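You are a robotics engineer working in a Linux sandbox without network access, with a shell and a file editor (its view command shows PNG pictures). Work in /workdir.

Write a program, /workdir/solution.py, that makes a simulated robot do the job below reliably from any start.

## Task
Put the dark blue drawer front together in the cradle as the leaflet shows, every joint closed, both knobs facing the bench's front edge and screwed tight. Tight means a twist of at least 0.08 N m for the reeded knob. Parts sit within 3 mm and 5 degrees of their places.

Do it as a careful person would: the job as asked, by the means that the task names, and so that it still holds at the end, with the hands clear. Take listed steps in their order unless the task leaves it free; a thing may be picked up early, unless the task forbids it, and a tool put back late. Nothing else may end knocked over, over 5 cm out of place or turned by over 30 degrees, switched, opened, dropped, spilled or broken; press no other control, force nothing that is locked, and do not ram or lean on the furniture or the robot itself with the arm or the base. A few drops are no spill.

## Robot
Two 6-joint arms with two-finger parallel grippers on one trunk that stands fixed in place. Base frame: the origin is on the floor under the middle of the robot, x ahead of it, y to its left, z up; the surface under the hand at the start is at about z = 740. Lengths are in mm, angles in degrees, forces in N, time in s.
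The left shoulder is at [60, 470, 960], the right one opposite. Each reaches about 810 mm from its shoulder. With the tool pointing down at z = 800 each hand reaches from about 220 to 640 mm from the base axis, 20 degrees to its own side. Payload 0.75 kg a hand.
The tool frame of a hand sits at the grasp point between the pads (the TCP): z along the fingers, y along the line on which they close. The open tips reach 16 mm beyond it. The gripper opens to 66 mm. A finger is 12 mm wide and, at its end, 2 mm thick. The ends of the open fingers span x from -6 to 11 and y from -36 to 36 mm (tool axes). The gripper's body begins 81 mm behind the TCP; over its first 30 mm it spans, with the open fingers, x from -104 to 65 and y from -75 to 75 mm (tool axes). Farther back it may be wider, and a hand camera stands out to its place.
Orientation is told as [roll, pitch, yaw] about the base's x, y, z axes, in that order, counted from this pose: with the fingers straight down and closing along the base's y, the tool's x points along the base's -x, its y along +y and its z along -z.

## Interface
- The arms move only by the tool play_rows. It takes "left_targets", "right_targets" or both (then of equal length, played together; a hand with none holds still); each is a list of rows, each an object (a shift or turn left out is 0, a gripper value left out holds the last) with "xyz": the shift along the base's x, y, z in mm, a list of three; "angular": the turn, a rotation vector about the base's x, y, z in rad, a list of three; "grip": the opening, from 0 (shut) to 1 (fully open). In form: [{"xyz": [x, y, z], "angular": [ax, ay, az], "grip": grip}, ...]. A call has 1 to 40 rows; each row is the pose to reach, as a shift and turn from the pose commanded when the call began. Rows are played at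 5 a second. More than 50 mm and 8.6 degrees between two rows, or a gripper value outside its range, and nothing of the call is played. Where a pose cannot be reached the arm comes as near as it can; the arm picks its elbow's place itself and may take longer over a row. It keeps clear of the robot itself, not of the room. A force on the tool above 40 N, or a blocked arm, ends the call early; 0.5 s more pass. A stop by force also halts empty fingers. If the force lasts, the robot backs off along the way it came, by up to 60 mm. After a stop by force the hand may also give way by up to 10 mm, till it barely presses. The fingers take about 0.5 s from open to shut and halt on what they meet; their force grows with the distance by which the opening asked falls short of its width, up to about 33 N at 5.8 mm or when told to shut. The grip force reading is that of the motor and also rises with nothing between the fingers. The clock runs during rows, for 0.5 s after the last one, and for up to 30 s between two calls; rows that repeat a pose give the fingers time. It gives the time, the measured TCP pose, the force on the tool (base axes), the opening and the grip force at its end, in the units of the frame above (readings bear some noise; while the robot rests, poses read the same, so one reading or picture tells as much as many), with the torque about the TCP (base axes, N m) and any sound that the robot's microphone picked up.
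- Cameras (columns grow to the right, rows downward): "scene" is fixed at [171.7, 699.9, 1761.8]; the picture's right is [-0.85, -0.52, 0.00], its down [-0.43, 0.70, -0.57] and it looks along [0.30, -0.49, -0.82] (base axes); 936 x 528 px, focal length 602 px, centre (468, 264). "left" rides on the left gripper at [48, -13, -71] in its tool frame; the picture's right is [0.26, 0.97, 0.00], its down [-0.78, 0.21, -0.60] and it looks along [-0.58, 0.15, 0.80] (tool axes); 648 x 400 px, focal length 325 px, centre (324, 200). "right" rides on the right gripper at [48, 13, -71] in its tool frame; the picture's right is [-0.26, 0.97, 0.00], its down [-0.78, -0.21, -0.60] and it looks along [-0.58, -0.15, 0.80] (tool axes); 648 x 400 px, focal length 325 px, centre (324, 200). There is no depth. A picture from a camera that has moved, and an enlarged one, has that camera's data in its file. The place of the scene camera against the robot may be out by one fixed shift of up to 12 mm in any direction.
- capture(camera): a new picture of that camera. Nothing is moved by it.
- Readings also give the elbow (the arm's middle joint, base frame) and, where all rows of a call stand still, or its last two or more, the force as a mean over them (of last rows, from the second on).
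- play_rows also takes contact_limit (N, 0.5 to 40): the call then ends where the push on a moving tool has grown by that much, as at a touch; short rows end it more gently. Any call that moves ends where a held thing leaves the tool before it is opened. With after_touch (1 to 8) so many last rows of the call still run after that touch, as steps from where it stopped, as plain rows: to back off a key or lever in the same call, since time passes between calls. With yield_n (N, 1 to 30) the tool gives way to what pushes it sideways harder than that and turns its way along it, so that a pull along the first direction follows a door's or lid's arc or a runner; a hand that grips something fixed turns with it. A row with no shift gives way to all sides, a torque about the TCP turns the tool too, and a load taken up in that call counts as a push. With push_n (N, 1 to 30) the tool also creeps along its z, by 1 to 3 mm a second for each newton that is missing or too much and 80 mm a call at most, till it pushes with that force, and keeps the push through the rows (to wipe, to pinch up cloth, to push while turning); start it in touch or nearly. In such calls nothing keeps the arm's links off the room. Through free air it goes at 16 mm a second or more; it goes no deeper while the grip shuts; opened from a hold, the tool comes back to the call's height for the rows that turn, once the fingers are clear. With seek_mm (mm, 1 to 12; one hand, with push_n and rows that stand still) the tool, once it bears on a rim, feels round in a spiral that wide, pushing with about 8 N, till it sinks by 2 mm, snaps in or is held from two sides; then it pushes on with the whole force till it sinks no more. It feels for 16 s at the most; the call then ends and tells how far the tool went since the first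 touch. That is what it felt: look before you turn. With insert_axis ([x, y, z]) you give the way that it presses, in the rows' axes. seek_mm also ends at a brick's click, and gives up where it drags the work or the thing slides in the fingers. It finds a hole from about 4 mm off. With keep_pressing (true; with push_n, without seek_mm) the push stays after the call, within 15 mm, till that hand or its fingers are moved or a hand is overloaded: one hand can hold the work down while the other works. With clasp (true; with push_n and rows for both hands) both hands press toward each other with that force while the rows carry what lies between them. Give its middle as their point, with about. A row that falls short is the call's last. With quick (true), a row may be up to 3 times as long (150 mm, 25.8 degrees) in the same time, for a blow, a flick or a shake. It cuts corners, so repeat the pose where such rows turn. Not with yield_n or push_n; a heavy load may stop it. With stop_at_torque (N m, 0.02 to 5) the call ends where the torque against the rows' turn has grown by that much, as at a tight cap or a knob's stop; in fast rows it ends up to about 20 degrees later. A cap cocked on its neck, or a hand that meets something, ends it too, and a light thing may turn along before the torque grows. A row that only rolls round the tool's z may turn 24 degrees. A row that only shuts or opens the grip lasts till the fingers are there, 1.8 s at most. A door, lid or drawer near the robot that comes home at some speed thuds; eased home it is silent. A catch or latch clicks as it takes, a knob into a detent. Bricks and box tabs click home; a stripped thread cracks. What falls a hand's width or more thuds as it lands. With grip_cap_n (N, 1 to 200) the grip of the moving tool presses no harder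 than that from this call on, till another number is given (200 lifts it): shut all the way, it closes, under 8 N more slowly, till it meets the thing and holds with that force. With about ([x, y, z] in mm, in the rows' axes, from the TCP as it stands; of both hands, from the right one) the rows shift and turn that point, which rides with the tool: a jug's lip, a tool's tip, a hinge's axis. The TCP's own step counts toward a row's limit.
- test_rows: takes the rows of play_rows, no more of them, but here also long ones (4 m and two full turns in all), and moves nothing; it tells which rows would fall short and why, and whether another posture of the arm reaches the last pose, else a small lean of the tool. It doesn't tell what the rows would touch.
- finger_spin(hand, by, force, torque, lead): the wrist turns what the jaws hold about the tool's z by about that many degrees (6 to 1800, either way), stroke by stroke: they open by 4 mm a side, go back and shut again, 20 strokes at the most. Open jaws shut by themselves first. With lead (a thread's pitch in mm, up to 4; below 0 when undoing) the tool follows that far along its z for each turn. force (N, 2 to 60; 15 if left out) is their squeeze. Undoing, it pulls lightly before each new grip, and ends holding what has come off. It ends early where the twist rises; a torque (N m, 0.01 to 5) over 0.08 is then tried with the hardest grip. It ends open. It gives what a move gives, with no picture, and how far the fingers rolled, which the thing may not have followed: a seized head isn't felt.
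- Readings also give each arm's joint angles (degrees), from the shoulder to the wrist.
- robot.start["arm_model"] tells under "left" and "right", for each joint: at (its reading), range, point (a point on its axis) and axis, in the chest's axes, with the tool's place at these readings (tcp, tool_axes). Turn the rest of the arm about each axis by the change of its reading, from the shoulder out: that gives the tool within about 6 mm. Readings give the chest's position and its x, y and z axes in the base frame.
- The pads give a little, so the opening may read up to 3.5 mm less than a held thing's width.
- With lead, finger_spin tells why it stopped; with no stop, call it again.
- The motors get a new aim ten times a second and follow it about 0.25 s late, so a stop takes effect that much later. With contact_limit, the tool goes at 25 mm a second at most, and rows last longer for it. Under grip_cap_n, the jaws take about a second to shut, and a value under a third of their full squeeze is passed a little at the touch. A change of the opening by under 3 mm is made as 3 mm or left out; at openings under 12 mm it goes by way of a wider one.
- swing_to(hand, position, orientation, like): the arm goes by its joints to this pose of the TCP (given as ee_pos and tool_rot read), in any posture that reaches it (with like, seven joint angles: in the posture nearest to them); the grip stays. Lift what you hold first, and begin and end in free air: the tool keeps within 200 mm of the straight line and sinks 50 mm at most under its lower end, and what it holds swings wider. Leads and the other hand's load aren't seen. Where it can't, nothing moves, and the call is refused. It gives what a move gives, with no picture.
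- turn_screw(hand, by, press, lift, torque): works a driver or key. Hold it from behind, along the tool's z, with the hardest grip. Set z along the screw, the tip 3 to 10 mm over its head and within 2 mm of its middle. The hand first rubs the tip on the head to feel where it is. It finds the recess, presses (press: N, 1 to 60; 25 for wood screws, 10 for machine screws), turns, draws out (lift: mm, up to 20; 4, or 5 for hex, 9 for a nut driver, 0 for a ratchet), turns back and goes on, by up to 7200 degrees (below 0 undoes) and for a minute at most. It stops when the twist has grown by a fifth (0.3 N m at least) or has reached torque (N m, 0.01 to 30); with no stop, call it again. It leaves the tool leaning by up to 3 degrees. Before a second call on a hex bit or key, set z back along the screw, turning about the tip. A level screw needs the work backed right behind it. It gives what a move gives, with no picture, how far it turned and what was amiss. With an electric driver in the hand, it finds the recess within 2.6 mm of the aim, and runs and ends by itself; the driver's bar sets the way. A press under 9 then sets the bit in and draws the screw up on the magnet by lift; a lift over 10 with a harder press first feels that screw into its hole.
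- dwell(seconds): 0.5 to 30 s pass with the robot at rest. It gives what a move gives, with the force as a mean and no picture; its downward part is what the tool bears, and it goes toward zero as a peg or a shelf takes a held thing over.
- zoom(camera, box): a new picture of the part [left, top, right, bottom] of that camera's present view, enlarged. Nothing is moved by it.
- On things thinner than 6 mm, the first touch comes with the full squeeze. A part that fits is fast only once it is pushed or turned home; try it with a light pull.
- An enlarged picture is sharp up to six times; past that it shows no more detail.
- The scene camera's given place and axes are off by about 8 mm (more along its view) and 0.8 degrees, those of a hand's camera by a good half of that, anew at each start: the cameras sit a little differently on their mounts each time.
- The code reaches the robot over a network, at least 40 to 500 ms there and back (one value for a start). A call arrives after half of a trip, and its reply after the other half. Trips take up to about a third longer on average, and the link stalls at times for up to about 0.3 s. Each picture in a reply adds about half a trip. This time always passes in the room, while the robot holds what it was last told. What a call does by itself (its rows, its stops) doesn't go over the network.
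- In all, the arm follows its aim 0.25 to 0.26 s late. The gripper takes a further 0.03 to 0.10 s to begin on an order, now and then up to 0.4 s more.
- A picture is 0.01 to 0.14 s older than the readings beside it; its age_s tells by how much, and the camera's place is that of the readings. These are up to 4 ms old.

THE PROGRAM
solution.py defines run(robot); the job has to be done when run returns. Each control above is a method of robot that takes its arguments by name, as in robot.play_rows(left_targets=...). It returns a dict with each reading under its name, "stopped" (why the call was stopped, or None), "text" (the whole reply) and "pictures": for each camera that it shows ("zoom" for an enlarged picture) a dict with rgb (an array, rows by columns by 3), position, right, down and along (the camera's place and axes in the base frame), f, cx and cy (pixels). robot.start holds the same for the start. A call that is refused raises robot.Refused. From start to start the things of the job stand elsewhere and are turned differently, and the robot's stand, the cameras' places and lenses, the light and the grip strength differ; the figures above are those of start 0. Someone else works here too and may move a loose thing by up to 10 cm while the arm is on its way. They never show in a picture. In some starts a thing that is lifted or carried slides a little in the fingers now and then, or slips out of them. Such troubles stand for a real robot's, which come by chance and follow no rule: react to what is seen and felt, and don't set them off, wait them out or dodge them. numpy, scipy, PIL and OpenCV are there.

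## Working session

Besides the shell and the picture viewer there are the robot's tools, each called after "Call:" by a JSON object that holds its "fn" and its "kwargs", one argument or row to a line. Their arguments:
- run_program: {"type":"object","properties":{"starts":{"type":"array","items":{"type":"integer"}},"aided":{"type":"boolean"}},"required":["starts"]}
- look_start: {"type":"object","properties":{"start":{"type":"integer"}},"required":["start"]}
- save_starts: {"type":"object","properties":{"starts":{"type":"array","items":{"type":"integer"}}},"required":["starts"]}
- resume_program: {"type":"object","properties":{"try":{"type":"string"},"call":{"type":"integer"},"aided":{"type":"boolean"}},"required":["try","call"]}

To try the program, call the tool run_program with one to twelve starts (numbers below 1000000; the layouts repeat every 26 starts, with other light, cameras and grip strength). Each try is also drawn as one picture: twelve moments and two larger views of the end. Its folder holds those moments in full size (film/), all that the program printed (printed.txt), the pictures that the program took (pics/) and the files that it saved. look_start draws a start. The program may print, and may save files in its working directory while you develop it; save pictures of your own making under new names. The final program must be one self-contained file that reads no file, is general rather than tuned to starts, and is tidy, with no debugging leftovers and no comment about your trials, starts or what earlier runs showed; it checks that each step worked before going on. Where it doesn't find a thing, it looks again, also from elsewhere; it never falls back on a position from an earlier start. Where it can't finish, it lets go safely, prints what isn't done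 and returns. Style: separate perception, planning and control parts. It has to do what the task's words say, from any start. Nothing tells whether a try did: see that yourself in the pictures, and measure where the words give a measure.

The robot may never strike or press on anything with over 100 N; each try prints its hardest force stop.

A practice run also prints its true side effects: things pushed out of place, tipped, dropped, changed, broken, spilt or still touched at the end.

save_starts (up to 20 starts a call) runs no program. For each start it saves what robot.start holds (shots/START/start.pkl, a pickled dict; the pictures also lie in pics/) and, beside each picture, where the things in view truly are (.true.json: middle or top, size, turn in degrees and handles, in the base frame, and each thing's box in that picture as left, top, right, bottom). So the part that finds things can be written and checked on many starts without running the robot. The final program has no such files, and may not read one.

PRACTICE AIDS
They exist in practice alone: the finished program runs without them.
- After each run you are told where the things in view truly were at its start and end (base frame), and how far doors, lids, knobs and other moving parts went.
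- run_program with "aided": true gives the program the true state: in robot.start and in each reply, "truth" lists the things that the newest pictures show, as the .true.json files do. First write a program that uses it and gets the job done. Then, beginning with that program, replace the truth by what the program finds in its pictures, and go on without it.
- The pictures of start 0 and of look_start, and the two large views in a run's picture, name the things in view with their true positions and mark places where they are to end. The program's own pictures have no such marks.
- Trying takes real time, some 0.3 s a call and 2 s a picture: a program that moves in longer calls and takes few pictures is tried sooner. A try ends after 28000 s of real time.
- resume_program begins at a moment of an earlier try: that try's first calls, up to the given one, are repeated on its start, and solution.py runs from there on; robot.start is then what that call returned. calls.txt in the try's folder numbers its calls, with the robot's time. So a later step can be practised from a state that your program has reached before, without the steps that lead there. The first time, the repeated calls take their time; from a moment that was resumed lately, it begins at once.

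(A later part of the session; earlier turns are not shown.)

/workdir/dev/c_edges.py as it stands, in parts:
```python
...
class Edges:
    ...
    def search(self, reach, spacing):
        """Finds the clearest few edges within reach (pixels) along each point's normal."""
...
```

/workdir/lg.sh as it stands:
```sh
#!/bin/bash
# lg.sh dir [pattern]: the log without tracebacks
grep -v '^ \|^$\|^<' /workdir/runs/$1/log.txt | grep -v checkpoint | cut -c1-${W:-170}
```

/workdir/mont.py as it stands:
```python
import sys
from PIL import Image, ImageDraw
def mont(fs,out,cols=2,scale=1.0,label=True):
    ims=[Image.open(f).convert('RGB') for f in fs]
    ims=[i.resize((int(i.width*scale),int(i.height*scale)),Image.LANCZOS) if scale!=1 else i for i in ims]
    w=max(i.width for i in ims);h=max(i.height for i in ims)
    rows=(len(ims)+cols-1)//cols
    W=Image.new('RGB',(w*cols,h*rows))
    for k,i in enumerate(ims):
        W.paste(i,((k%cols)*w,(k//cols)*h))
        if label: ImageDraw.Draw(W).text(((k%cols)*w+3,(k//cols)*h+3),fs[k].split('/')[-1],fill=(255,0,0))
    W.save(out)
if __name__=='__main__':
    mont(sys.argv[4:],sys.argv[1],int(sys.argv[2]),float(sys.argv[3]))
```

```bash
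cd /workdir; ./lg.sh 018_start10 | sed -n '/PICK knob 56/,$p' | grep -v "twist \[(39.0, -\?[0-9]*), (0" | cut -c1-150 | head -90
```

```text
[342 472] PICK knob 56 right w30 at[-29.  -0.  -0.] z[1. 0. 0.] x[0. 0. 1.] cost 1.2 q [  5.   9. 132.   1.  40. 140.] right knob
[344 481]     look knob 56 d2.6/2.8 0/0 20/29 22/26   ERR [ 5.6 -3.3 -3.2]
[346 482]     look knob 56 d1.0/1.5 0/0 34/36   ERR [ 5.6 -3.3 -2.3]
[351 488]     look knob 56 d1.1/2.2 0/0 24/31 23/31   ERR [ 5.6 -3.  -2.2]
[351 488]   held w30 at[-28.  -0.   0.] z[ 1. -0.  0.] x[-0.  0.  1.] width 28.7
[351 488] INSERT right knob right cost 1.0 q [  68.   43.  102. -109.   79.   27.]
[354 500]     look knob 56 d1.6/0.5 28/35 30/39 29/38   ERR [-0.  -0.9  0.1]
[358 507]     look knob 56 d1.2/0.5 161/197 43/66 44/65   ERR [ 1.9 -1.2 -1. ]
[358 507]     lift 22.8..22.9 aside 0.7 [-22.8  -0.3  -0.6] rot [-0.2  0.1  0.3] F [-3. -6.  4.]
[363 510]     look knob 56 d0.1/0.5 162/192 50/66 50/66   ERR [ 1.4 -1.  -0.6]
[363 510]     lift 16.2..16.5 aside 0.9 [-16.4  -0.7  -0.2] rot [ 0.4 -0.1 -0.6] F [  4.   9. -10.]
[363 510]     lift 16.2..16.5 aside 0.9 [-16.4  -0.7  -0.2] rot [ 0.4 -0.1 -0.6] F [  4.   9. -10.]
[364 512]     lift 7.7..7.9 aside 1.1 [-7.8  1.1 -0.3] rot [-0.  -0.4 -0. ] F [-5. -8.  5.]
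[365 513]     lift 4.4..4.6 aside 1.1 [-4.5  1.1 -0.1] rot [-0.1 -0.4 -0. ] F [ -8. -10.   6.]
[367 513]     look knob 56 d0.3/0.6 134/156 54/74 55/74   ERR [ 1.7 -1.2 -1.1]
[367 513]     lift 3.6..3.9 aside 0.9 [-3.7  0.7 -0.5] rot [ 0.1 -0.3 -0.5] F [ -8. -10.   6.]
[372 519]     look knob 56 d0.7/0.6 124/137 60/79 57/79   ERR [ 1.2  0.3 -0.2]
[375 522]     lift 3.5..3.8 aside 0.7 [-3.7  0.6  0.1] rot [-0.  -0.3 -0.5] F 
[375 522]   knob at [-4.4 -1.5 -0.8] want -2.7 true panels [466.0]
[385 550]     look knob 56 d1.5/0.2 115/127 64/84 61/80   ERR [ 2.   1.6 -0.4]
[387 553]     lift 2.0..2.4 aside 1.0 [-2.2  1.   0. ] rot [ 0.1 -0.6 -0.5] F 
[387 553]   knob at [-3.4 -1.2 -0.9] want -1.2 true panels [465.0]
[397 582]     look knob 56 d2.0/0.4 115/125 64/87 63/86   ERR [ 1.7  1.3 -0.4]
[400 585]     lift 0.2..0.6 aside 1.8 [-0.4  1.8 -0. ] rot [ 0.1 -0.8 -0.2] F 
[400 585]   knob at [-1.4 -0.4 -0.9] want 0.6 true panels [465.0]
[406 610]   ! play_rows stopped in row 16 (right hand): the held thing left the tool; the commanded pose is now the measured one | stopped in row 16 (
[409 611]     look knob 56 d1.2/0.9 117/124 56/84 45/72   ERR [ 0.5  0.8 -0.7]
[413 615]     lift -1.1..-0.3 aside 1.5 [ 0.7  1.5 -0.2] rot [ 0.1 -1.5  0.4] F 
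[413 615]   knob at [ 0.1 -0.7 -1.1] want 0.0 true panels [465.0, 466.0]
[414 617]   twist [(39.0, 10)] 200 -0.01 38.9 [453.1, -107.6, 851.3]
[415 618]   twist [(0, 12)] 200 0.17 28.7 [452.7, -106.5, 852.8]
[416 620]   twist [(0, 13)] 200 0.19 28.7 [452.8, -106.4, 853.1]
[417 620]   twist [(0, 14)] 200 0.17 28.7 [452.8, -106.2, 853.5]
[418 622]   twist [(0, 15)] 200 0.22 28.7 [452.8, -106.2, 853.7]
[419 623]   twist [(0, 17)] 200 0.22 28.7 [452.9, -106.1, 853.9]
[420 624]   twist [(0, 18)] 200 0.22 28.7 [452.9, -106.3, 853.8]
[421 625]   twist [(0, 19)] 200 0.16 28.7 [452.9, -106.1, 854.0]
[422 626]   twist [(0, 21)] 200 0.22 28.7 [452.8, -106.2, 853.9]
[422 626] TIGHT False
[423 630]   ! play_rows stopped in row 10 (right hand): the held thing left the tool; the commanded pose is now the measured one | stopped in row 10 (
[426 631]     look knob 56 d1.0/1.1 84/128 62/83 58/78   ERR [0.6 8.  9.7]
[428 633]     lift -0.6..-0.3 aside 0.6 [0.5 0.6 0. ] rot [ 0.  -0.6 -0.1] F 
[428 633]   knob at [-0.5 -1.6 -0.9] want 0.0 true panels [465.0]
[429 635]   twist [(39.0, 16)] 200 0.01 38.6 [452.3, -107.6, 851.8]
[430 637]   twist [(0, 17)] 200 0.20 28.7 [452.4, -107.3, 852.3]
[431 638]   twist [(0, 19)] 200 0.47 28.7 [452.5, -107.0, 852.7]
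[431 638] TIGHT True
[433 641] PICK knob 46 left w30 at[-29.  -0.  -0.] z[1. 0. 0.] x[ 0.  0. -1.] cost 1.3 q [  3.  22. 109.   0.  49.   6.] left knob
[435 647]     look knob 46 d0.4/0.1 0/0 25/31 24/31   ERR [-9.3  7.6 11.1]
[437 649]     look knob 46 d0.6/0.2 0/0 30/37 31/37   ERR [-9.   8.  11.2]
[442 654]     look knob 46 d0.9/1.0 0/0 30/36 30/36   ERR [-8.4  7.  11.8]
[442 654]   held w30 at[-29.  -0.  -0.] z[ 1. -0.  0.] x[ 0.  0. -1.] width 28.7
[442 654] INSERT left knob left cost 1.3 q [  70.   44.  100. -107.   80.  116.]
[446 672]     look knob 46 d0.0/0.0 7/37 16/30 21/33 LOST  ERR [-1.5  8.5  9.5]
[446 672] SETBACK Lost("the knob isn't where it should be") ['deliver', 'insert', 'find', 'expect']
[447 674] INSERT left knob left cost 1.3 q [  70.   44.  100. -107.   80.  116.]
[449 675]     look knob 46 d1.1/0.4 6/38 18/30 21/34   ERR [-1.   8.3 10.5]
[453 682]     look knob 46 d0.9/0.3 90/133 58/79 61/84   ERR [-1.9  5.6 10.7]
[453 682]     lift 26.6..26.8 aside 6.1 [-26.7  -3.8   4.5] rot [ 0.7 -0.1 -0.4] F [-2.  6.  4.]
[456 683]     look knob 46 d0.2/0.1 59/104 56/78 61/81   ERR [-2.4  5.5  9.8]
[456 683]     lift 15.1..15.3 aside 0.4 [-15.2  -0.2   0.3] rot [-0.  -0.2 -0.3] F [-4.  8.  5.]
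[456 683]     lift 15.1..15.3 aside 0.4 [-15.2  -0.2   0.3] rot [-0.  -0.2 -0.3] F [-4.  8.  5.]
[457 685]     lift 5.7..5.8 aside 0.4 [-5.7 -0.1  0.3] rot [-0.2 -0.2 -0.1] F [-6. 11.  7.]
[459 685]     look knob 46 d0.2/0.4 48/93 53/78 55/80   ERR [-1.   5.5 10.8]
[459 685]     lift 4.7..5.1 aside 0.3 [-4.9 -0.3  0.1] rot [ 0.1  0.9 -0. ] F [-6. 11.  7.]
[464 691]     look knob 46 d0.5/0.5 76/99 69/87 70/91   ERR [-2.6  6.  10.1]
[466 694]     lift 4.3..4.6 aside 0.1 [-4.5 -0.1 -0. ] rot [ 0.   0.3 -0.4] F 
[466 694]   knob at [-12.5  -1.4  -2. ] want -3.0 true panels [458.0]
[476 724]     look knob 46 d2.1/1.7 44/84 52/73 52/74   ERR [-2.7  7.6  8.6]
[478 726]     lift 2.4..3.0 aside 1.3 [-2.7 -1.2 -0.5] rot [ 0.4 -0.5  1. ] F 
[478 726]   knob at [-10.8  -2.5  -2.2] want -1.7 true panels [458.0]
[488 756]     look knob 46 d1.6/1.3 60/80 42/74 41/77   ERR [-2.2  7.5  8.5]
[491 759]     lift 0.5..1.8 aside 1.5 [-1.1 -1.3 -0.4] rot [ 0.5 -1.6  1.6] F 
[491 759]   knob at [-9.1 -2.6 -2. ] want -0.1 true panels [458.0]
[501 789]     look knob 46 d0.1/0.3 64/83 36/69 41/70 LOST  ERR [-4.2  6.3  9.5]
[503 793] SETBACK Lost("the knob isn't where it should be") ['deliver', 'insert', 'tighten', 'centre_on', 'find', 'expect']
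[518 818] survey tied 4 of 8 ra7[456  -3 920] ra14[471  -1 774] pa19[463  76 846] st28[462 156 846] st34[ 464 -159  846] cr42[471  -1 740] kn46[458  7
[518 818] RETIGHTEN left knob
[518 818] SETBACK Setback('the left knob is out of reach') ['retighten', 'reach']
[533 840] survey tied 5 of 8 ra7[456  -4 920] ra14[471  -2 774] pa19[463  76 846] st28[463 155 846] st34[ 463 -160  846] cr42[471  -2 740] kn46[458  7
[533 840] RETIGHTEN left knob
[533 840] SETBACK Setback('the left knob is out of reach') ['retighten', 'reach']
[548 862] survey tied 4 of 8 ra7[458  -3 920] ra14[472  -1 774] pa19[465  76 846] st28[464 156 846] st34[ 464 -159  846] cr42[472  -1 740] kn46[459  7
[548 862] RETIGHTEN left knob
[548 862] SETBACK Setback('the left knob is out of reach') ['retighten', 'reach']
[563 884] survey tied 4 of 8 ra7[458  -3 920] ra14[472  -1 774] pa19[465  76 846] st28[465 156 846] st34[ 465 -159  846] cr42[473  -1 740] kn46[460  7
[563 884] RETIGHTEN left knob
[563 884] SETBACK Setback('the left knob is out of reach') ['retighten', 'reach']
[565 895] END Not done: left knob
```

View /workdir/runs/018_start10/film.png

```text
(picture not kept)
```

```bash
cd /workdir; ./lg.sh 018_start10 | sed -n '/^\[400 /,/^\[431 /p' | grep twist | cut -c1-150; grep -A3 '^\[423' runs/018_start10/log.txt | cut -c1-700; sed -n '406p;423p' runs/018_start10/calls.txt | cut -c1-400; python3 mont.py /tmp/a.png 1 1 runs/018_start10/look0409.jpg runs/018_start10/look0426.jpg runs/018_start10/look0459.jpg
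```

```text
[403 593]   twist [(39.0, 10), (0, 166)] 8 -0.00 29.4 [454.2, -106.3, 854.0]
[404 598]   twist [(39.0, 10), (0, 166)] 8 0.06 28.9 [454.1, -105.9, 854.6]
[405 603]   twist [(39.0, 10), (0, 166)] 8 0.02 28.4 [454.1, -105.4, 856.0]
[406 610]   twist [(39.0, 10), (0, 166)] 8 -0.00 0.0 [453.5, -104.1, 857.3]
[414 617]   twist [(39.0, 10)] 200 -0.01 38.9 [453.1, -107.6, 851.3]
[415 618]   twist [(0, 12)] 200 0.17 28.7 [452.7, -106.5, 852.8]
[416 620]   twist [(0, 13)] 200 0.19 28.7 [452.8, -106.4, 853.1]
[417 620]   twist [(0, 14)] 200 0.17 28.7 [452.8, -106.2, 853.5]
[418 622]   twist [(0, 15)] 200 0.22 28.7 [452.8, -106.2, 853.7]
[419 623]   twist [(0, 17)] 200 0.22 28.7 [452.9, -106.1, 853.9]
[420 624]   twist [(0, 18)] 200 0.22 28.7 [452.9, -106.3, 853.8]
[421 625]   twist [(0, 19)] 200 0.16 28.7 [452.9, -106.1, 854.0]
[422 626]   twist [(0, 21)] 200 0.22 28.7 [452.8, -106.2, 853.9]
[423 630]   twist [(39.0, 10), (0, 166)] 8 -0.02 7.8 [454.1, -106.0, 853.0]
[429 635]   twist [(39.0, 16)] 200 0.01 38.6 [452.3, -107.6, 851.8]
[430 637]   twist [(0, 17)] 200 0.20 28.7 [452.4, -107.3, 852.3]
[431 638]   twist [(0, 19)] 200 0.47 28.7 [452.5, -107.0, 852.7]
[423 630]   ! play_rows stopped in row 10 (right hand): the held thing left the tool; the commanded pose is now the measured one | stopped in row 10 (right hand): the held thing left the tool; the commanded pose is now the measured one
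[423 630]   twist [(39.0, 10), (0, 166)] 8 -0.02 7.8 [454.1, -106.0, 853.0]
[426 631]     look knob 56 d1.0/1.1 84/128 62/83 58/78   ERR [0.6 8.  9.7]
[428 633]     lift -0.6..-0.3 aside 0.6 [0.5 0.6 0. ] rot [ 0.  -0.6 -0.1] F 
[428 633]   knob at [-0.5 -1.6 -0.9] want 0.0 true panels [465.0]
406 609.8 s play_rows
423 629.7 s play_rows
```

View /tmp/a.png

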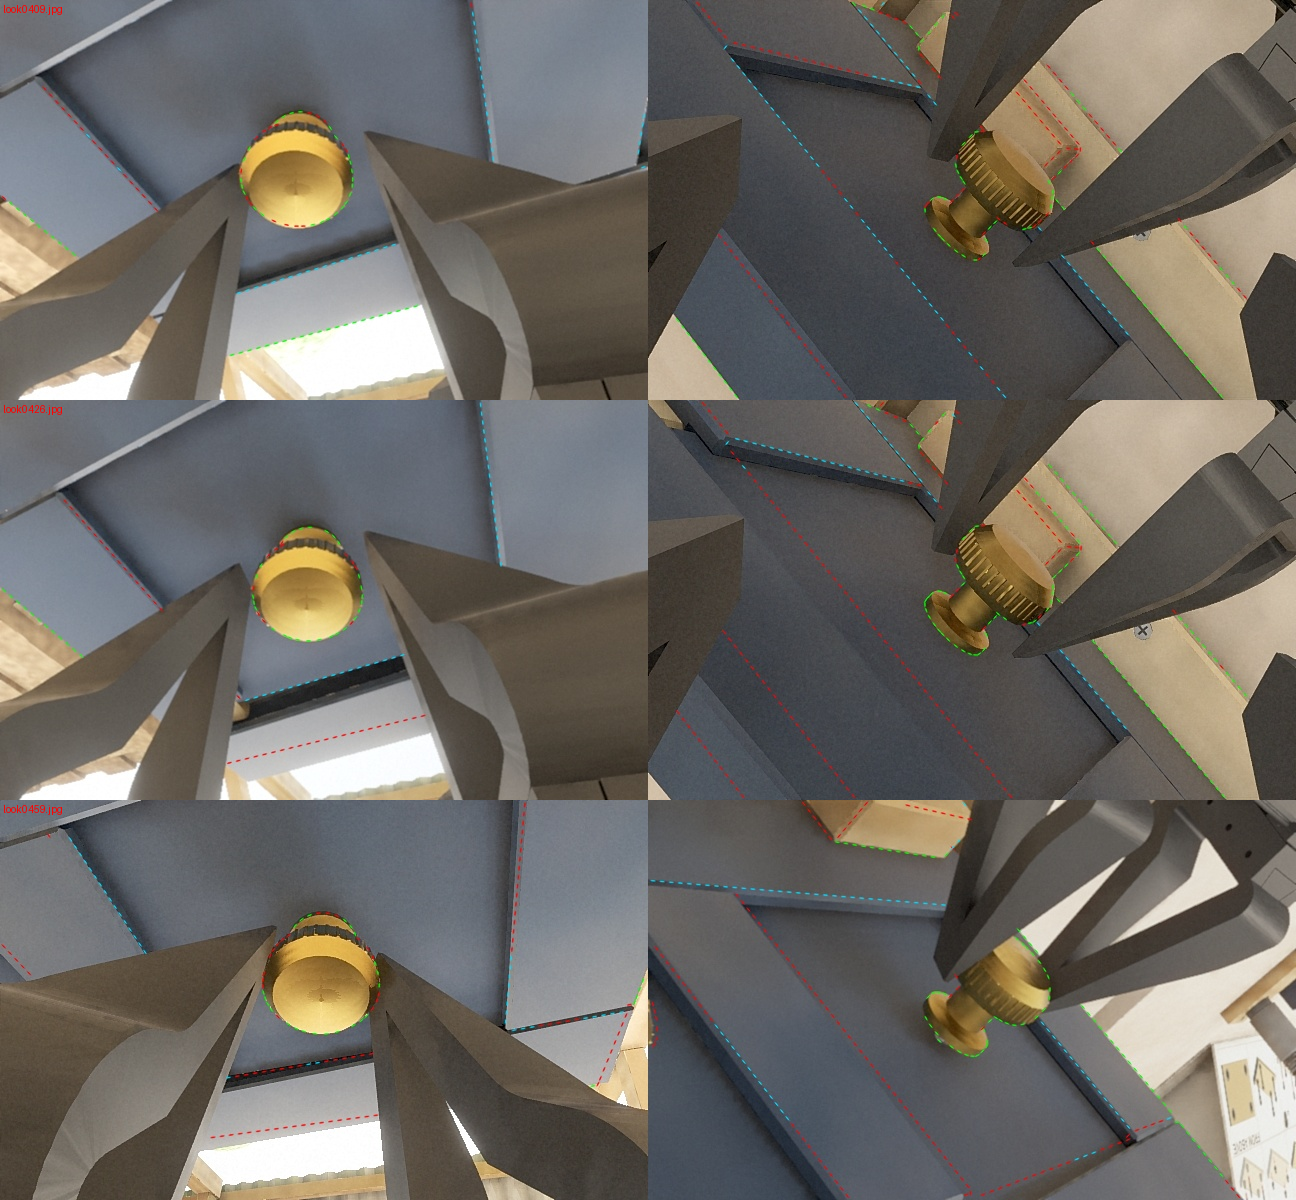

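```bash
cd /workdir; for d in 017_start7 018_start0 018_start9 018_start12 018_start10; do echo "== $d"; grep 'twist\|knob at\|INSERT.*knob' runs/$d/log.txt | python3 -c "
import sys,re
o=''
for l in sys.stdin:
    if 'INSERT' in l: o+='\n'+l.split(']')[1][:22]
    elif 'knob at' in l: o+=' |x%s| '%l.split('[')[2].split()[0]
    else:
        m=re.search(r'\)\] (\d+) (\S+) (\S+)',l); o+=('%s'%m[2] if m[1]=='8' else 'H%s'%m[2])+('' if 27<float(m[3])<31 or float(m[3])>36 else '(w%s)'%m[3])+' '
print(o)"; done; grep -h TRUE runs/017_start7/log.txt | head -3
```

```text
== 017_start7

 INSERT left knob left0.07 0.03 0.04 0.05 0.04 0.02 0.04 0.04 0.06 0.01 H0.02 H0.07 H0.04 H0.05 H0.00 H0.11 H0.08 H0.10 H0.03 0.00 0.06 0.03 0.04 0.19 H0.05 H0.30 
 INSERT right knob rig0.04 0.03 0.05 0.05 0.05 0.04 0.01 0.04 0.05 0.06 0.01 0.01 0.02 0.03 0.10 H-0.01 H0.06 H0.36 
== 018_start0

 INSERT right knob lef |x-4.7| 0.08 0.04(w26.8) 0.04(w26.8) 0.04 0.01  |x-4.4| 0.35 0.21  |x-2.9| H0.02 H0.03 H-0.00 H0.03 H0.01 H0.08 H0.00 H0.05 H0.02 0.60 0.04 0.01(w12.5)  |x-7.4| 0.10 0.04 0.05(w26.6) 0.10 0.11  |x-5.5| H0.00 H0.17 H0.13 H0.14 H0.15 H0.15 H0.14 H0.18 H0.17 0.09 0.08 0.08(w26.8) 0.08(w26.6) 0.06(w26.6)  |x-7.3| H-0.01 H0.22 H0.48 
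== 018_start9

 INSERT left knob left |x-4.5| 0.01 -0.00 0.05 0.03 0.01  |x-3.3| 0.03 0.06 0.08 0.04 0.03  |x-3.3| 0.04 0.03 0.00 0.04 0.04  |x0.6| H0.02 H0.07 H0.03 H0.01 H0.06 H0.03 H0.04 H0.04 H0.02 0.09 0.11(w26.9) 0.13(w26.9)  |x-1.3| H0.00 H0.29 
== 018_start12

 INSERT left knob left
 INSERT left knob left
 INSERT left knob left
 INSERT right knob rig |x-9.8| 0.07 0.07 0.02 0.04(w26.8) 0.04(w26.8)  |x-3.4| 0.03 0.00 0.01 0.00 0.04  |x-1.2| 0.04 0.05 -0.04 0.04(w26.8) 0.12(w26.7)  |x-7.3| 0.06(w0.0)  |x0.6| H-0.03 H0.02 H0.20 H0.24 H0.39 
 INSERT left knob left
 INSERT left knob left
 INSERT left knob left
== 018_start10

 INSERT right knob rig |x-4.4| 0.05 0.03 0.02 0.04 0.01  |x-3.4| 0.03(w27.0) 0.06 0.00 0.00 0.01  |x-1.4| -0.00 0.06 0.02 -0.00(w0.0)  |x0.1| H-0.01 H0.17 H0.19 H0.17 H0.22 H0.22 H0.22 H0.16 H0.22 -0.02(w7.8)  |x-0.5| H0.01 H0.20 H0.47 
 INSERT left knob left
 INSERT left knob left |x-12.5| 0.00(w26.0) 0.05(w26.2) 0.00(w25.7) -0.00(w26.0) 0.04(w26.2)  |x-10.8| 0.02(w25.8) 0.03(w25.8) 0.02(w26.2) 0.03(w26.2) 0.02(w26.2)  |x-9.1| 0.05 0.05 0.04 0.05 0.06 
[452 904]   TRUE [('kn', 496, -40, 844), ('kn', 496, 117, 844), ('mu', 514, 39, 848), ('pa', 508, -40, 846), ('pa', 508, 117, 846), ('ra', 506, 39, 920), ('ra', 521, 39, 775), ('st', 514, -119, 847), ('st', 514, 197, 848)]
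[473 936]   TRUE [('kn', 502, -38, 845), ('kn', 502, 119, 845), ('mu', 520, 40, 847), ('pa', 514, -38, 846), ('pa', 514, 119, 846), ('ra', 518, 40, 920), ('ra', 523, 39, 775), ('st', 520, -118, 847), ('st', 520, 197, 847)]
[494 964]   TRUE [('kn', 503, -38, 846), ('kn', 503, 119, 846), ('mu', 522, 40, 847), ('pa', 516, -38, 846), ('pa', 516, 119, 846), ('ra', 521, 39, 920), ('ra', 523, 39, 774), ('st', 522, -118, 847), ('st', 522, 197, 847)]
```

```bash
cd /workdir; ./lg.sh 018_start12 | sed -n '/INSERT top rail/,/PICK knob/p' | cut -c1-140 | tail -12;  ./lg.sh 018_start12 | sed -n '/PICK knob/,/LAY/p' | cut -c1-140 | head -30; ls runs/018_start12/look04*.jpg | tr '\n' ' '
```

```text
[396 502]     lift 22.6..24.7 aside 2.8 [-3.7 -0.1 23.6] rot [-0.2 -2.8  0.1] F [ 5.  3. -6.]
[401 506]     look rail 9 d0.2/0.3 38/64 129/131   ERR [-0.  -0.6 -0.6]
[401 506]     lift 23.1..23.8 aside 0.9 [ 0.7  0.3 23.4] rot [0.1 0.2 0.1] F [18. 14.  0.]
[401 506]     lift 23.1..23.8 aside 0.9 [ 0.7  0.3 23.4] rot [0.1 0.2 0.1] F [18. 14.  0.]
[402 507]     lift 17.3..19.1 aside 1.9 [ 0.  -1.8 18.2] rot [ 0.3 -0.2  0.2] F [18. 15.  0.]
[403 508]     lift 9.8..12.2 aside 2.0 [-0.3 -2.  11. ] rot [ 0.4 -0.2 -0.1] F [2. 2. 3.]
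[404 510]     lift -1.2..1.4 aside 2.1 [ 0.4 -1.3  0.1] rot [-0.4 -0.7  0.3] F [-2. -1. 10.]
[406 510]     look rail 9 d0.2/0.5 49/58 85/101 90/101   ERR [-0.1 -1.4 -1.6]
[406 510]     lift -1.0..-0.3 aside 3.0 [ 2.2 -1.5 -0.6] rot [-0.1  0.3  0.1] F [-2. -1. 10.]
[411 514]     look rail 9 d2.8/0.4 45/50 94/101   ERR [ 4.8  2.1 -1. ]
[411 514]     lift -0.8..-0.0 aside 2.7 [ 2.7 -0.5 -0.4] rot [-0.1  0.3 -0. ] F 
[412 516] PICK knob 60 left w30 at[-29.  -0.  -0.] z[1. 0. 0.] x[ 0.  0. -1.] cost 0.9 q [ 3. 28. 99.  0. 53.  2.] left knob
[412 516] PICK knob 60 left w30 at[-29.  -0.  -0.] z[1. 0. 0.] x[ 0.  0. -1.] cost 0.9 q [ 3. 28. 99.  0. 53.  2.] left knob
[414 525]     look knob 60 d3.4/3.4 0/0 19/25 21/23   ERR [-1.4 -0.1 -1.8]
[416 527]     look knob 60 d0.4/1.8 0/0 28/36 27/34   ERR [-1.4 -0.4 -1.4]
[421 533]     look knob 60 d3.8/2.5 0/0 20/36 21/37   ERR [-2.1 -1.4 -0.6]
[421 533]   held w30 at[-25.  -1.   0.] z[ 1. -0. -0.] x[-0.  0. -1.] width 27.3
[421 533] INSERT left knob left cost 0.6 q [  68.   42.   99. -106.   74.  113.]
[424 544]     look knob 60 d3.7/3.7 42/42 16/30 15/21   ERR [ 4.8 -1.2  4.7]
[429 559]     look knob 60 d0.7/0.2 113/125 28/37 28/37   ERR [ 4.4 -0.9  5.2]
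[429 559]     lift 23.6..23.8 aside 2.7 [-23.7  -2.5   0.5] rot [-0.6 -0.6 -0.1] F [-2.  3.  2.]
[432 561]     look knob 60 d0.0/0.0 109/116 26/52 32/60 LOST  ERR [ 3.9 -1.1  5. ]
[432 561]     lift 14.0..14.2 aside 0.7 [-14.1  -0.6   0.2] rot [ 0.1 -0.3  0.1] F [-6.  9.  5.]
[433 562] SETBACK Lost("the knob isn't where it should be") ['deliver', 'insert', 'enter', 'line_up', 'find', 'expect']
[433 562] INSERT left knob left cost 1.1 q [  68.   45.   99. -109.   78.  115.]
[435 564]     look knob 60 d0.3/0.0 41/43 16/21 16/21   ERR [ 4.5 -2.1  5.5]
[439 568]     look knob 60 d0.0/0.0 108/127 28/72 34/71 LOST  ERR [ 4.2 -2.1  5.1]
[439 568]     lift 23.8..24.0 aside 2.6 [-23.9   0.4   2.4] rot [-0.6 -0.2 -0.3] F [-3.  6.  5.]
[440 569] SETBACK Lost("the knob isn't where it should be") ['deliver', 'insert', 'enter', 'line_up', 'find', 'expect']
[440 569] INSERT left knob left cost 1.1 q [  68.   45.   99. -109.   78.  115.]
[442 571]     look knob 60 d0.3/0.1 40/42 16/21 17/21   ERR [ 4.5 -1.9  5.6]
[446 577]     look knob 60 d0.0/0.0 132/173 26/57 37/65 LOST  ERR [ 4.2 -1.8  5.3]
[446 577]     lift 24.9..25.0 aside 2.5 [-24.9  -2.3  -0.4] rot [-0.5 -0.2  0.1] F [-2.  6.  4.]
[447 578] SETBACK Lost("the knob isn't where it should be") ['deliver', 'insert', 'enter', 'line_up', 'find', 'expect']
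[447 578] LAY knob 60 [538.3 514.5 740. ] cost 0.0
[472 622] PICK knob 19 right w30 at[-29.  -0.  -0.] z[1. 0. 0.] x[ 0.  0. -1.] cost 0.9 q [ 6. 45. 68. -0. 67.  5.] right knob
[474 630]     look knob 19 d1.0/0.6 0/0 25/29   ERR [ 2.4 -0.6  0.3]
[476 632]     look knob 19 d0.5/0.6 0/0 26/34 23/28   ERR [ 2.6 -0.7  0.1]
[480 636]     look knob 19 d0.3/0.5 0/0 27/36 27/36   ERR [ 3.3 -0.5 -1. ]
[480 636]   held w30 at[-29.   0.   0.] z[ 1. -0.  0.] x[ 0.  0. -1.] width 28.6
[480 636] INSERT right knob right cost 0.7 q [  67.   42.  104. -110.   77.   28.]
[483 650]     look knob 19 d0.3/0.2 39/40 29/39 28/39   ERR [1.1 0.4 0.5]
runs/018_start12/look0401.jpg runs/018_start12/look0406.jpg runs/018_start12/look0411.jpg runs/018_start12/look0414.jpg runs/018_start12/look0416.jpg runs/018_start12/look0421.jpg runs/018_start12/look0424.jpg runs/018_start12/look0429.jpg runs/018_start12/look0432.jpg runs/018_start12/look0435.jpg runs/018_start12/look0439.jpg runs/018_start12/look0442.jpg runs/018_start12/look0446.jpg runs/018_start12/look0450.jpg runs/018_start12/look0452.jpg runs/018_start12/look0457.jpg runs/018_start12/look0474.jpg runs/018_start12/look0476.jpg runs/018_start12/look0480.jpg runs/018_start12/look0483.jpg runs/018_start12/look0487.jpg runs/018_start12/look0491.jpg runs/018_start12/look0494.jpg runs/018_start12/look0498.jpg 
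```

```bash
cd /workdir; python3 - <<'E'
import cv2,numpy as np
d='runs/018_start12/'
r=lambda n:cv2.imread(d+'look%04d.jpg'%n)
cv2.imwrite('/tmp/a.png',np.vstack([np.hstack([r(416),r(421)]),r(432),r(446)]))
E
```

```text
(no output)
```

View /tmp/a.png

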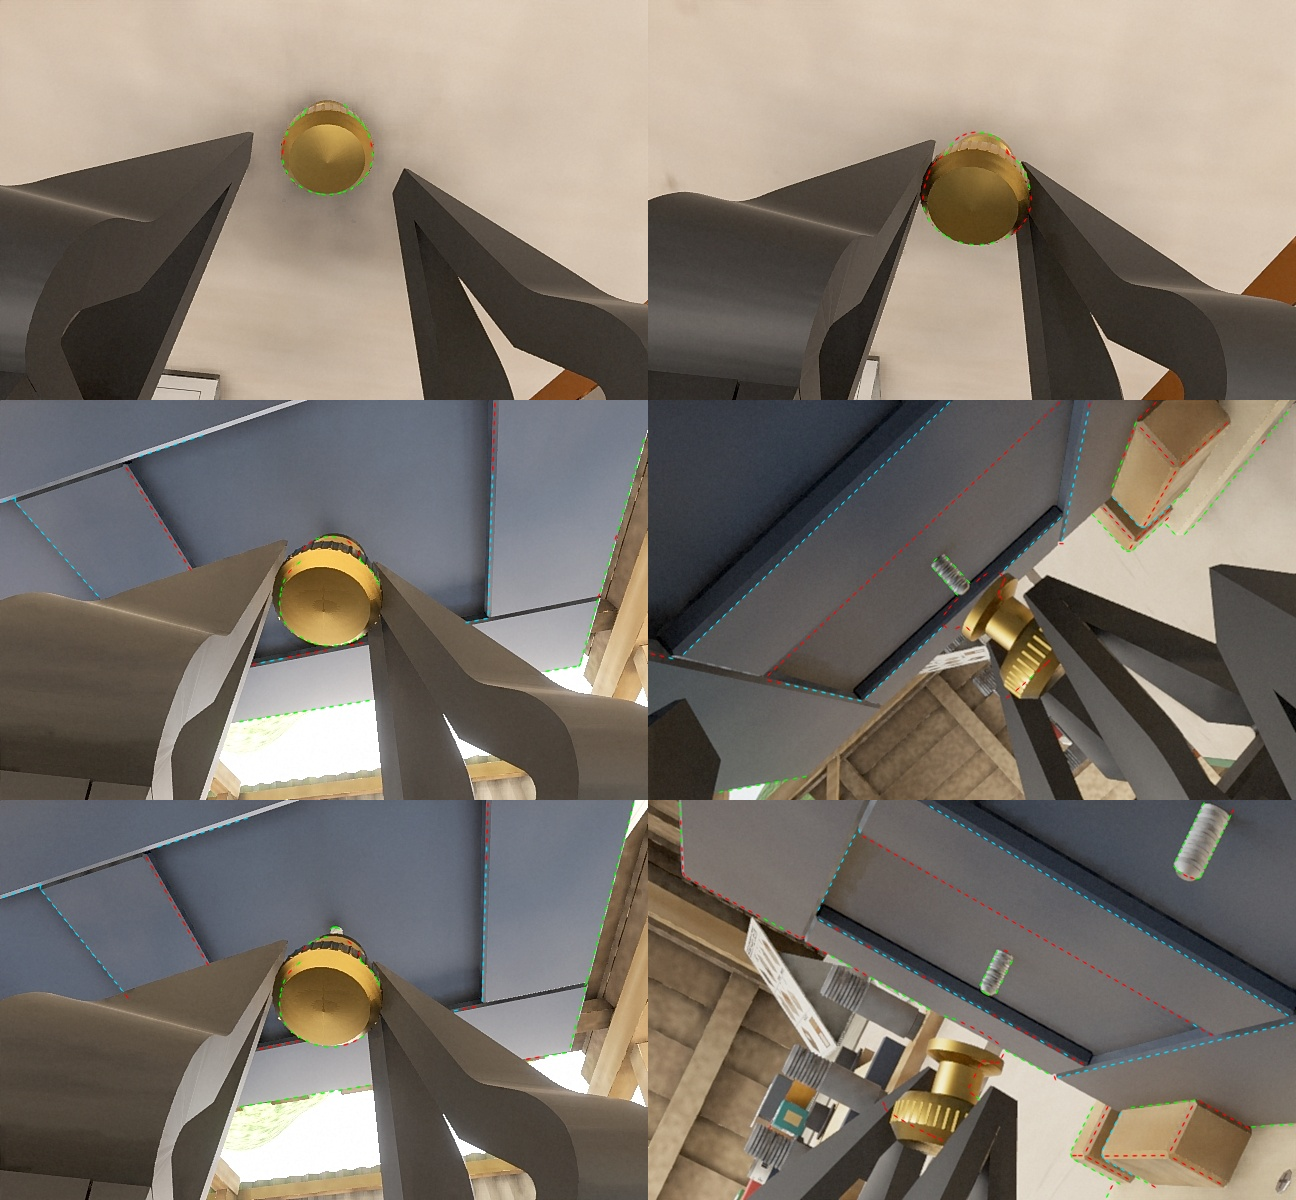

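```bash
cd /workdir; for s in 1 6 23 17; do d=runs/018_start$s; echo "== $s"; grep '^\[' $d/log.txt | grep "SETBACK\|PICK\|PASS\|LAY\|INSERT\|!\|GONE\|TIGHT\|PRESS\|INSPECT\|END\|CRASH" | sed -E "s/ q \[[^]]*\]//; s/ at\[.*\] cost/ c/; s/isn't where it should be//" | cut -c1-130; done
```

```text
== 1
[17 34] PICK panel 13 left w5 c 6.4 None
[26 48] LAY panel 13 [459.5 637.9 744. ] cost 0.1
[35 63] PICK rail 10 left w20 c 0.3 bottom rail
[43 76] INSERT bottom rail left cost 0.2
[64 98] PICK upright 20 left w45 c 0.4 left stile
[72 114] INSERT left stile left cost 0.1
[97 141] PICK upright 27 left w45 c 2.0 right stile
[105 157] PASS upright 27 w20 c 0.4 [357.8  -7.8 868.1]
[121 188] INSERT right stile right cost 0.3
[141 209] PICK upright 34 left w45 c 0.6 muntin
[149 225] INSERT muntin left cost 0.1
[169 253] PICK panel 13 left w5 c 0.2 left panel
[178 274] INSERT left panel left cost 0.1
[213 313] PICK panel 43 right w5 c 1.1 right panel
[224 333] INSERT right panel right cost 0.1
[242 367] SETBACK Lost("the panel ") ['deliver', 'insert', 'enter', 'find', 'expect']
[242 367] INSERT right panel right cost 0.1
[244 368] SETBACK Lost("the panel ") ['deliver', 'insert', 'find', 'expect']
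[245 370] INSERT right panel right cost 0.1
[247 371] SETBACK Lost("the panel ") ['deliver', 'insert', 'find', 'expect']
[248 372] LAY panel 43 [ 508.5 -414.   744. ] cost 0.3
[257 387] SETBACK Lost("the panel ") ['deliver', 'move_aside', 'lay_down', 'find', 'expect']
[272 411] PICK panel 56 right w5 c 0.3 right panel
[280 425] INSERT right panel right cost 0.1
[312 464] PICK rail 7 right w45 c 2.7 top rail
[320 476] PASS rail 7 w20 c 0.2 [401.8  42.9 891. ]
[337 515] INSERT top rail left cost 0.1
[421 574] SETBACK Setback("the top rail won't go in") ['deliver', 'insert', 'enter']
[421 574] INSERT top rail left cost 0.1
[515 639] SETBACK Setback("the top rail won't go in") ['deliver', 'insert', 'enter']
[515 639] SETBACK Setback('there is no room to lay the rail down') []
[518 656] END Not done: top rail, left knob, right knob
== 6
[20 43] PICK panel 12 left w5 c 8.4 None
[30 56] LAY panel 12 [564.7 553.6 744. ] cost 0.9
[39 72] SETBACK Lost("the panel ") ['make_room', 'move_aside', 'lay_down', 'find', 'expect']
[53 90] PICK rail 9 left w20 c 0.2 bottom rail
[61 105] INSERT bottom rail left cost 0.1
[88 134] PICK upright 35 left w45 c 0.4 left stile
[96 150] INSERT left stile left cost 0.2
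[97 154]   ! play_rows stopped in row 14 (left hand): the held thing left the tool; the commanded pose is now the measured one | s
[97 154] SETBACK Lost("the upright ") ['deliver', 'insert', 'travel', 'follow']
[129 204] SETBACK Setback('not found: upright') ['take_stock', 'survey']
[162 253] SETBACK Setback('not found: upright') ['take_stock', 'survey']
[195 303] SETBACK Setback('not found: upright') ['take_stock', 'survey']
[228 352] SETBACK Setback('not found: upright') ['take_stock', 'survey']
[230 364] END Not done: left stile, right stile, muntin, left panel, right panel, top rail, left knob, right knob
== 23
[15 22] PICK panel 17 right w5 c 7.0 None
[24 32] LAY panel 17 [ 391.4 -570.8  744. ] cost 0.3
[33 50] PICK rail 14 right w20 c 1.3 bottom rail
[41 65] INSERT bottom rail right cost 0.5
[69 91] PICK upright 26 left w45 c 0.3 left stile
[71 102] SETBACK Lost("the upright ") ['pick', 'close_on', 'find', 'expect']
[88 128] PICK upright 63 left w45 c 0.4 left stile
[96 144] INSERT left stile left cost 0.0
[116 170] PICK upright 19 left w45 c 1.9 right stile
[126 183] PASS upright 19 w20 c 0.3 [393.7 -25.7 876.4]
[129 196] SETBACK Setback('there is no way for the right arm') ['deliver', 'pass_on', 'travel']
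[130 197] PASS upright 19 w20 c 0.3 [336.6 -50.6 883.7]
[145 221] INSERT right stile right cost 0.2
[165 244] PICK upright 33 left w45 c 0.6 muntin
[173 261] INSERT muntin left cost 0.3
[194 288] SETBACK Lost("the upright ") ['deliver', 'insert', 'check_home', 'find', 'expect']
[195 290] PRESS muntin
[199 308] SETBACK Lost("the upright ") ['press_home', 'close_on', 'find', 'expect']
[214 330] PRESS muntin
[216 337] SETBACK Lost("the upright ") ['press_home', 'close_on', 'find', 'expect']
[231 360] PRESS muntin
[233 368] SETBACK Lost("the upright ") ['press_home', 'close_on', 'find', 'expect']
[235 380] END Not done: muntin, left panel, right panel, top rail, left knob, right knob
== 17
[19 47] PICK rail 50 right w45 c 3.4 bottom rail
[29 70] PASS rail 50 w20 c 0.3 [378.7 -83.  881.9]
[43 98] INSERT bottom rail left cost 0.1
[74 147] PICK upright 30 left w45 c 0.3 left stile
[82 168] INSERT left stile left cost 0.1
[102 201] PICK upright 65 left w45 c 1.5 right stile
[111 217] INSERT right stile left cost 1.2
[132 262] PICK upright 56 left w45 c 0.2 muntin
[140 281] INSERT muntin left cost 0.1
[162 319] PICK panel 16 right w5 c 0.4 right panel
[171 345] INSERT right panel right cost 0.1
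[206 405] PICK panel 13 right w5 c 2.7 left panel
[215 424] PASS panel 13 w8 c 0.4 [388.3  90.6 895.5]
[229 451] INSERT left panel left cost 0.2
[260 498] SETBACK Setback('no part for the top rail can be taken') ['choose']
[260 498] SETBACK Setback('no part for the top rail can be taken') ['choose']
[274 525] SETBACK Setback('no part for the top rail can be taken') ['choose']
[289 555] SETBACK Setback('no part for the top rail can be taken') ['choose']
[304 585] SETBACK Setback('no part for the top rail can be taken') ['choose']
[319 615] SETBACK Setback('no part for the top rail can be taken') ['choose']
[321 628] END Not done: top rail, left knob, right knob
```

```bash
cd /workdir; ./lg.sh 018_start23 | sed -n '/INSERT muntin/,/PRESS/p' | cut -c1-130; ./lg.sh 018_start1 | sed -n '/^\[224 /,/^\[248 /p' | grep look | cut -c1-130;  python3 - <<'E'
import cv2,numpy as np,glob
def r(s,n):
    im=cv2.imread('runs/018_start%d/look%04d.jpg'%(s,n)); return im
L=lambda s,a,b:[f for f in sorted(glob.glob('runs/018_start%d/look*.jpg'%s)) if a<=int(f[-8:-4])<=b]
print(L(23,173,195)); ims=[cv2.imread(f) for f in L(23,180,195)[-3:]]
cv2.imwrite('/tmp/a.png',np.vstack(ims))
E
```

```text
[173 261] INSERT muntin left cost 0.3 q [ 66.  46.  69. -74.  58. 105.]
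[176 272]     look upright 33 d0.3/0.2 0/0 60/67   ERR [-1.5 -0.1 -1.1]
[180 278]     look upright 33 d0.1/0.1 162/214 103/110   ERR [-0.3  0.4 -0.5]
[180 278]     lift 34.9..35.0 aside 2.1 [ 1.4 -1.6 34.9] rot [0.  0.  0.1] F [-3.  7.  3.]
[183 279]     look upright 33 d0.1/0.1 149/199 101/117   ERR [-1.3  1.2 -1.1]
[183 279]     lift 23.3..23.5 aside 0.6 [ 0.3  0.2 23.4] rot [-0.3 -0.3  0. ] F [ 1. -4.  3.]
[183 279]     lift 23.3..23.5 aside 0.6 [ 0.3  0.2 23.4] rot [-0.3 -0.3  0. ] F [ 1. -4.  3.]
[184 280]     lift 14.4..14.5 aside 0.2 [-0.1 -0.4 14.4] rot [ 0.3  0.1 -0.2] F [-6. 14.  2.]
[185 281]     lift 9.0..9.2 aside 3.5 [ 0.4 -2.8  9.1] rot [-0.5 -0.  -0.5] F [-4.  6.  6.]
[186 282]     lift 7.4..8.3 aside 3.0 [2.5 0.3 7.8] rot [-1.9  0.5  1. ] F [ 3. -4. 13.]
[187 284]     lift -1.5..0.6 aside 5.4 [-0.6  5.2 -0.7] rot [-3.8  3.4  2.6] F [ 6. -9. 18.]
[189 284]     look upright 33 d0.7/5.4 137/218 29/106 84/105   ERR [ 0.3 -1.3 -7.1]
[189 284]     lift -0.7..3.2 aside 6.1 [0.7 4.6 0.4] rot [-8.6  1.   1.6] F [ 6. -9. 18.]
[194 288]     look upright 33 d0.0/0.0 181/207 5/78 8/76 LOST  ERR [ -1.4 -16.   -4.5]
[194 288] SETBACK Lost("the upright isn't where it should be") ['deliver', 'insert', 'check_home', 'find', 'expect']
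[195 290] PRESS muntin
[224 333]     look panel 43 d0.2/0.4 0/0 67/70   ERR [-0.6 -0.2 -0.7]
[226 341]     look panel 43 d0.2/0.3 0/0 68/71   ERR [-0.5 -0.3 -2.9]
[231 357]     look panel 43 d0.2/0.6 167/201 102/109   ERR [-1.  -0.8 -0.4]
[234 359]     look panel 43 d0.1/0.1 173/204 104/107   ERR [-1.2 -1.2 -0.4]
[241 365]     look panel 43 d0.0/0.0 122/184 9/78 9/85 LOST  ERR [-1.5  0.6 -0.9]
[244 368]     look panel 43 d0.0/0.0 0/0 6/65 21/48 LOST  ERR [-1.7  1.2 -2.6]
[247 371]     look panel 43 d0.0/0.0 0/0 6/65 23/48 LOST  ERR [-0.8  1.5 -2.2]
['runs/018_start23/look0173.jpg', 'runs/018_start23/look0176.jpg', 'runs/018_start23/look0180.jpg', 'runs/018_start23/look0183.jpg', 'runs/018_start23/look0189.jpg', 'runs/018_start23/look0194.jpg']
```

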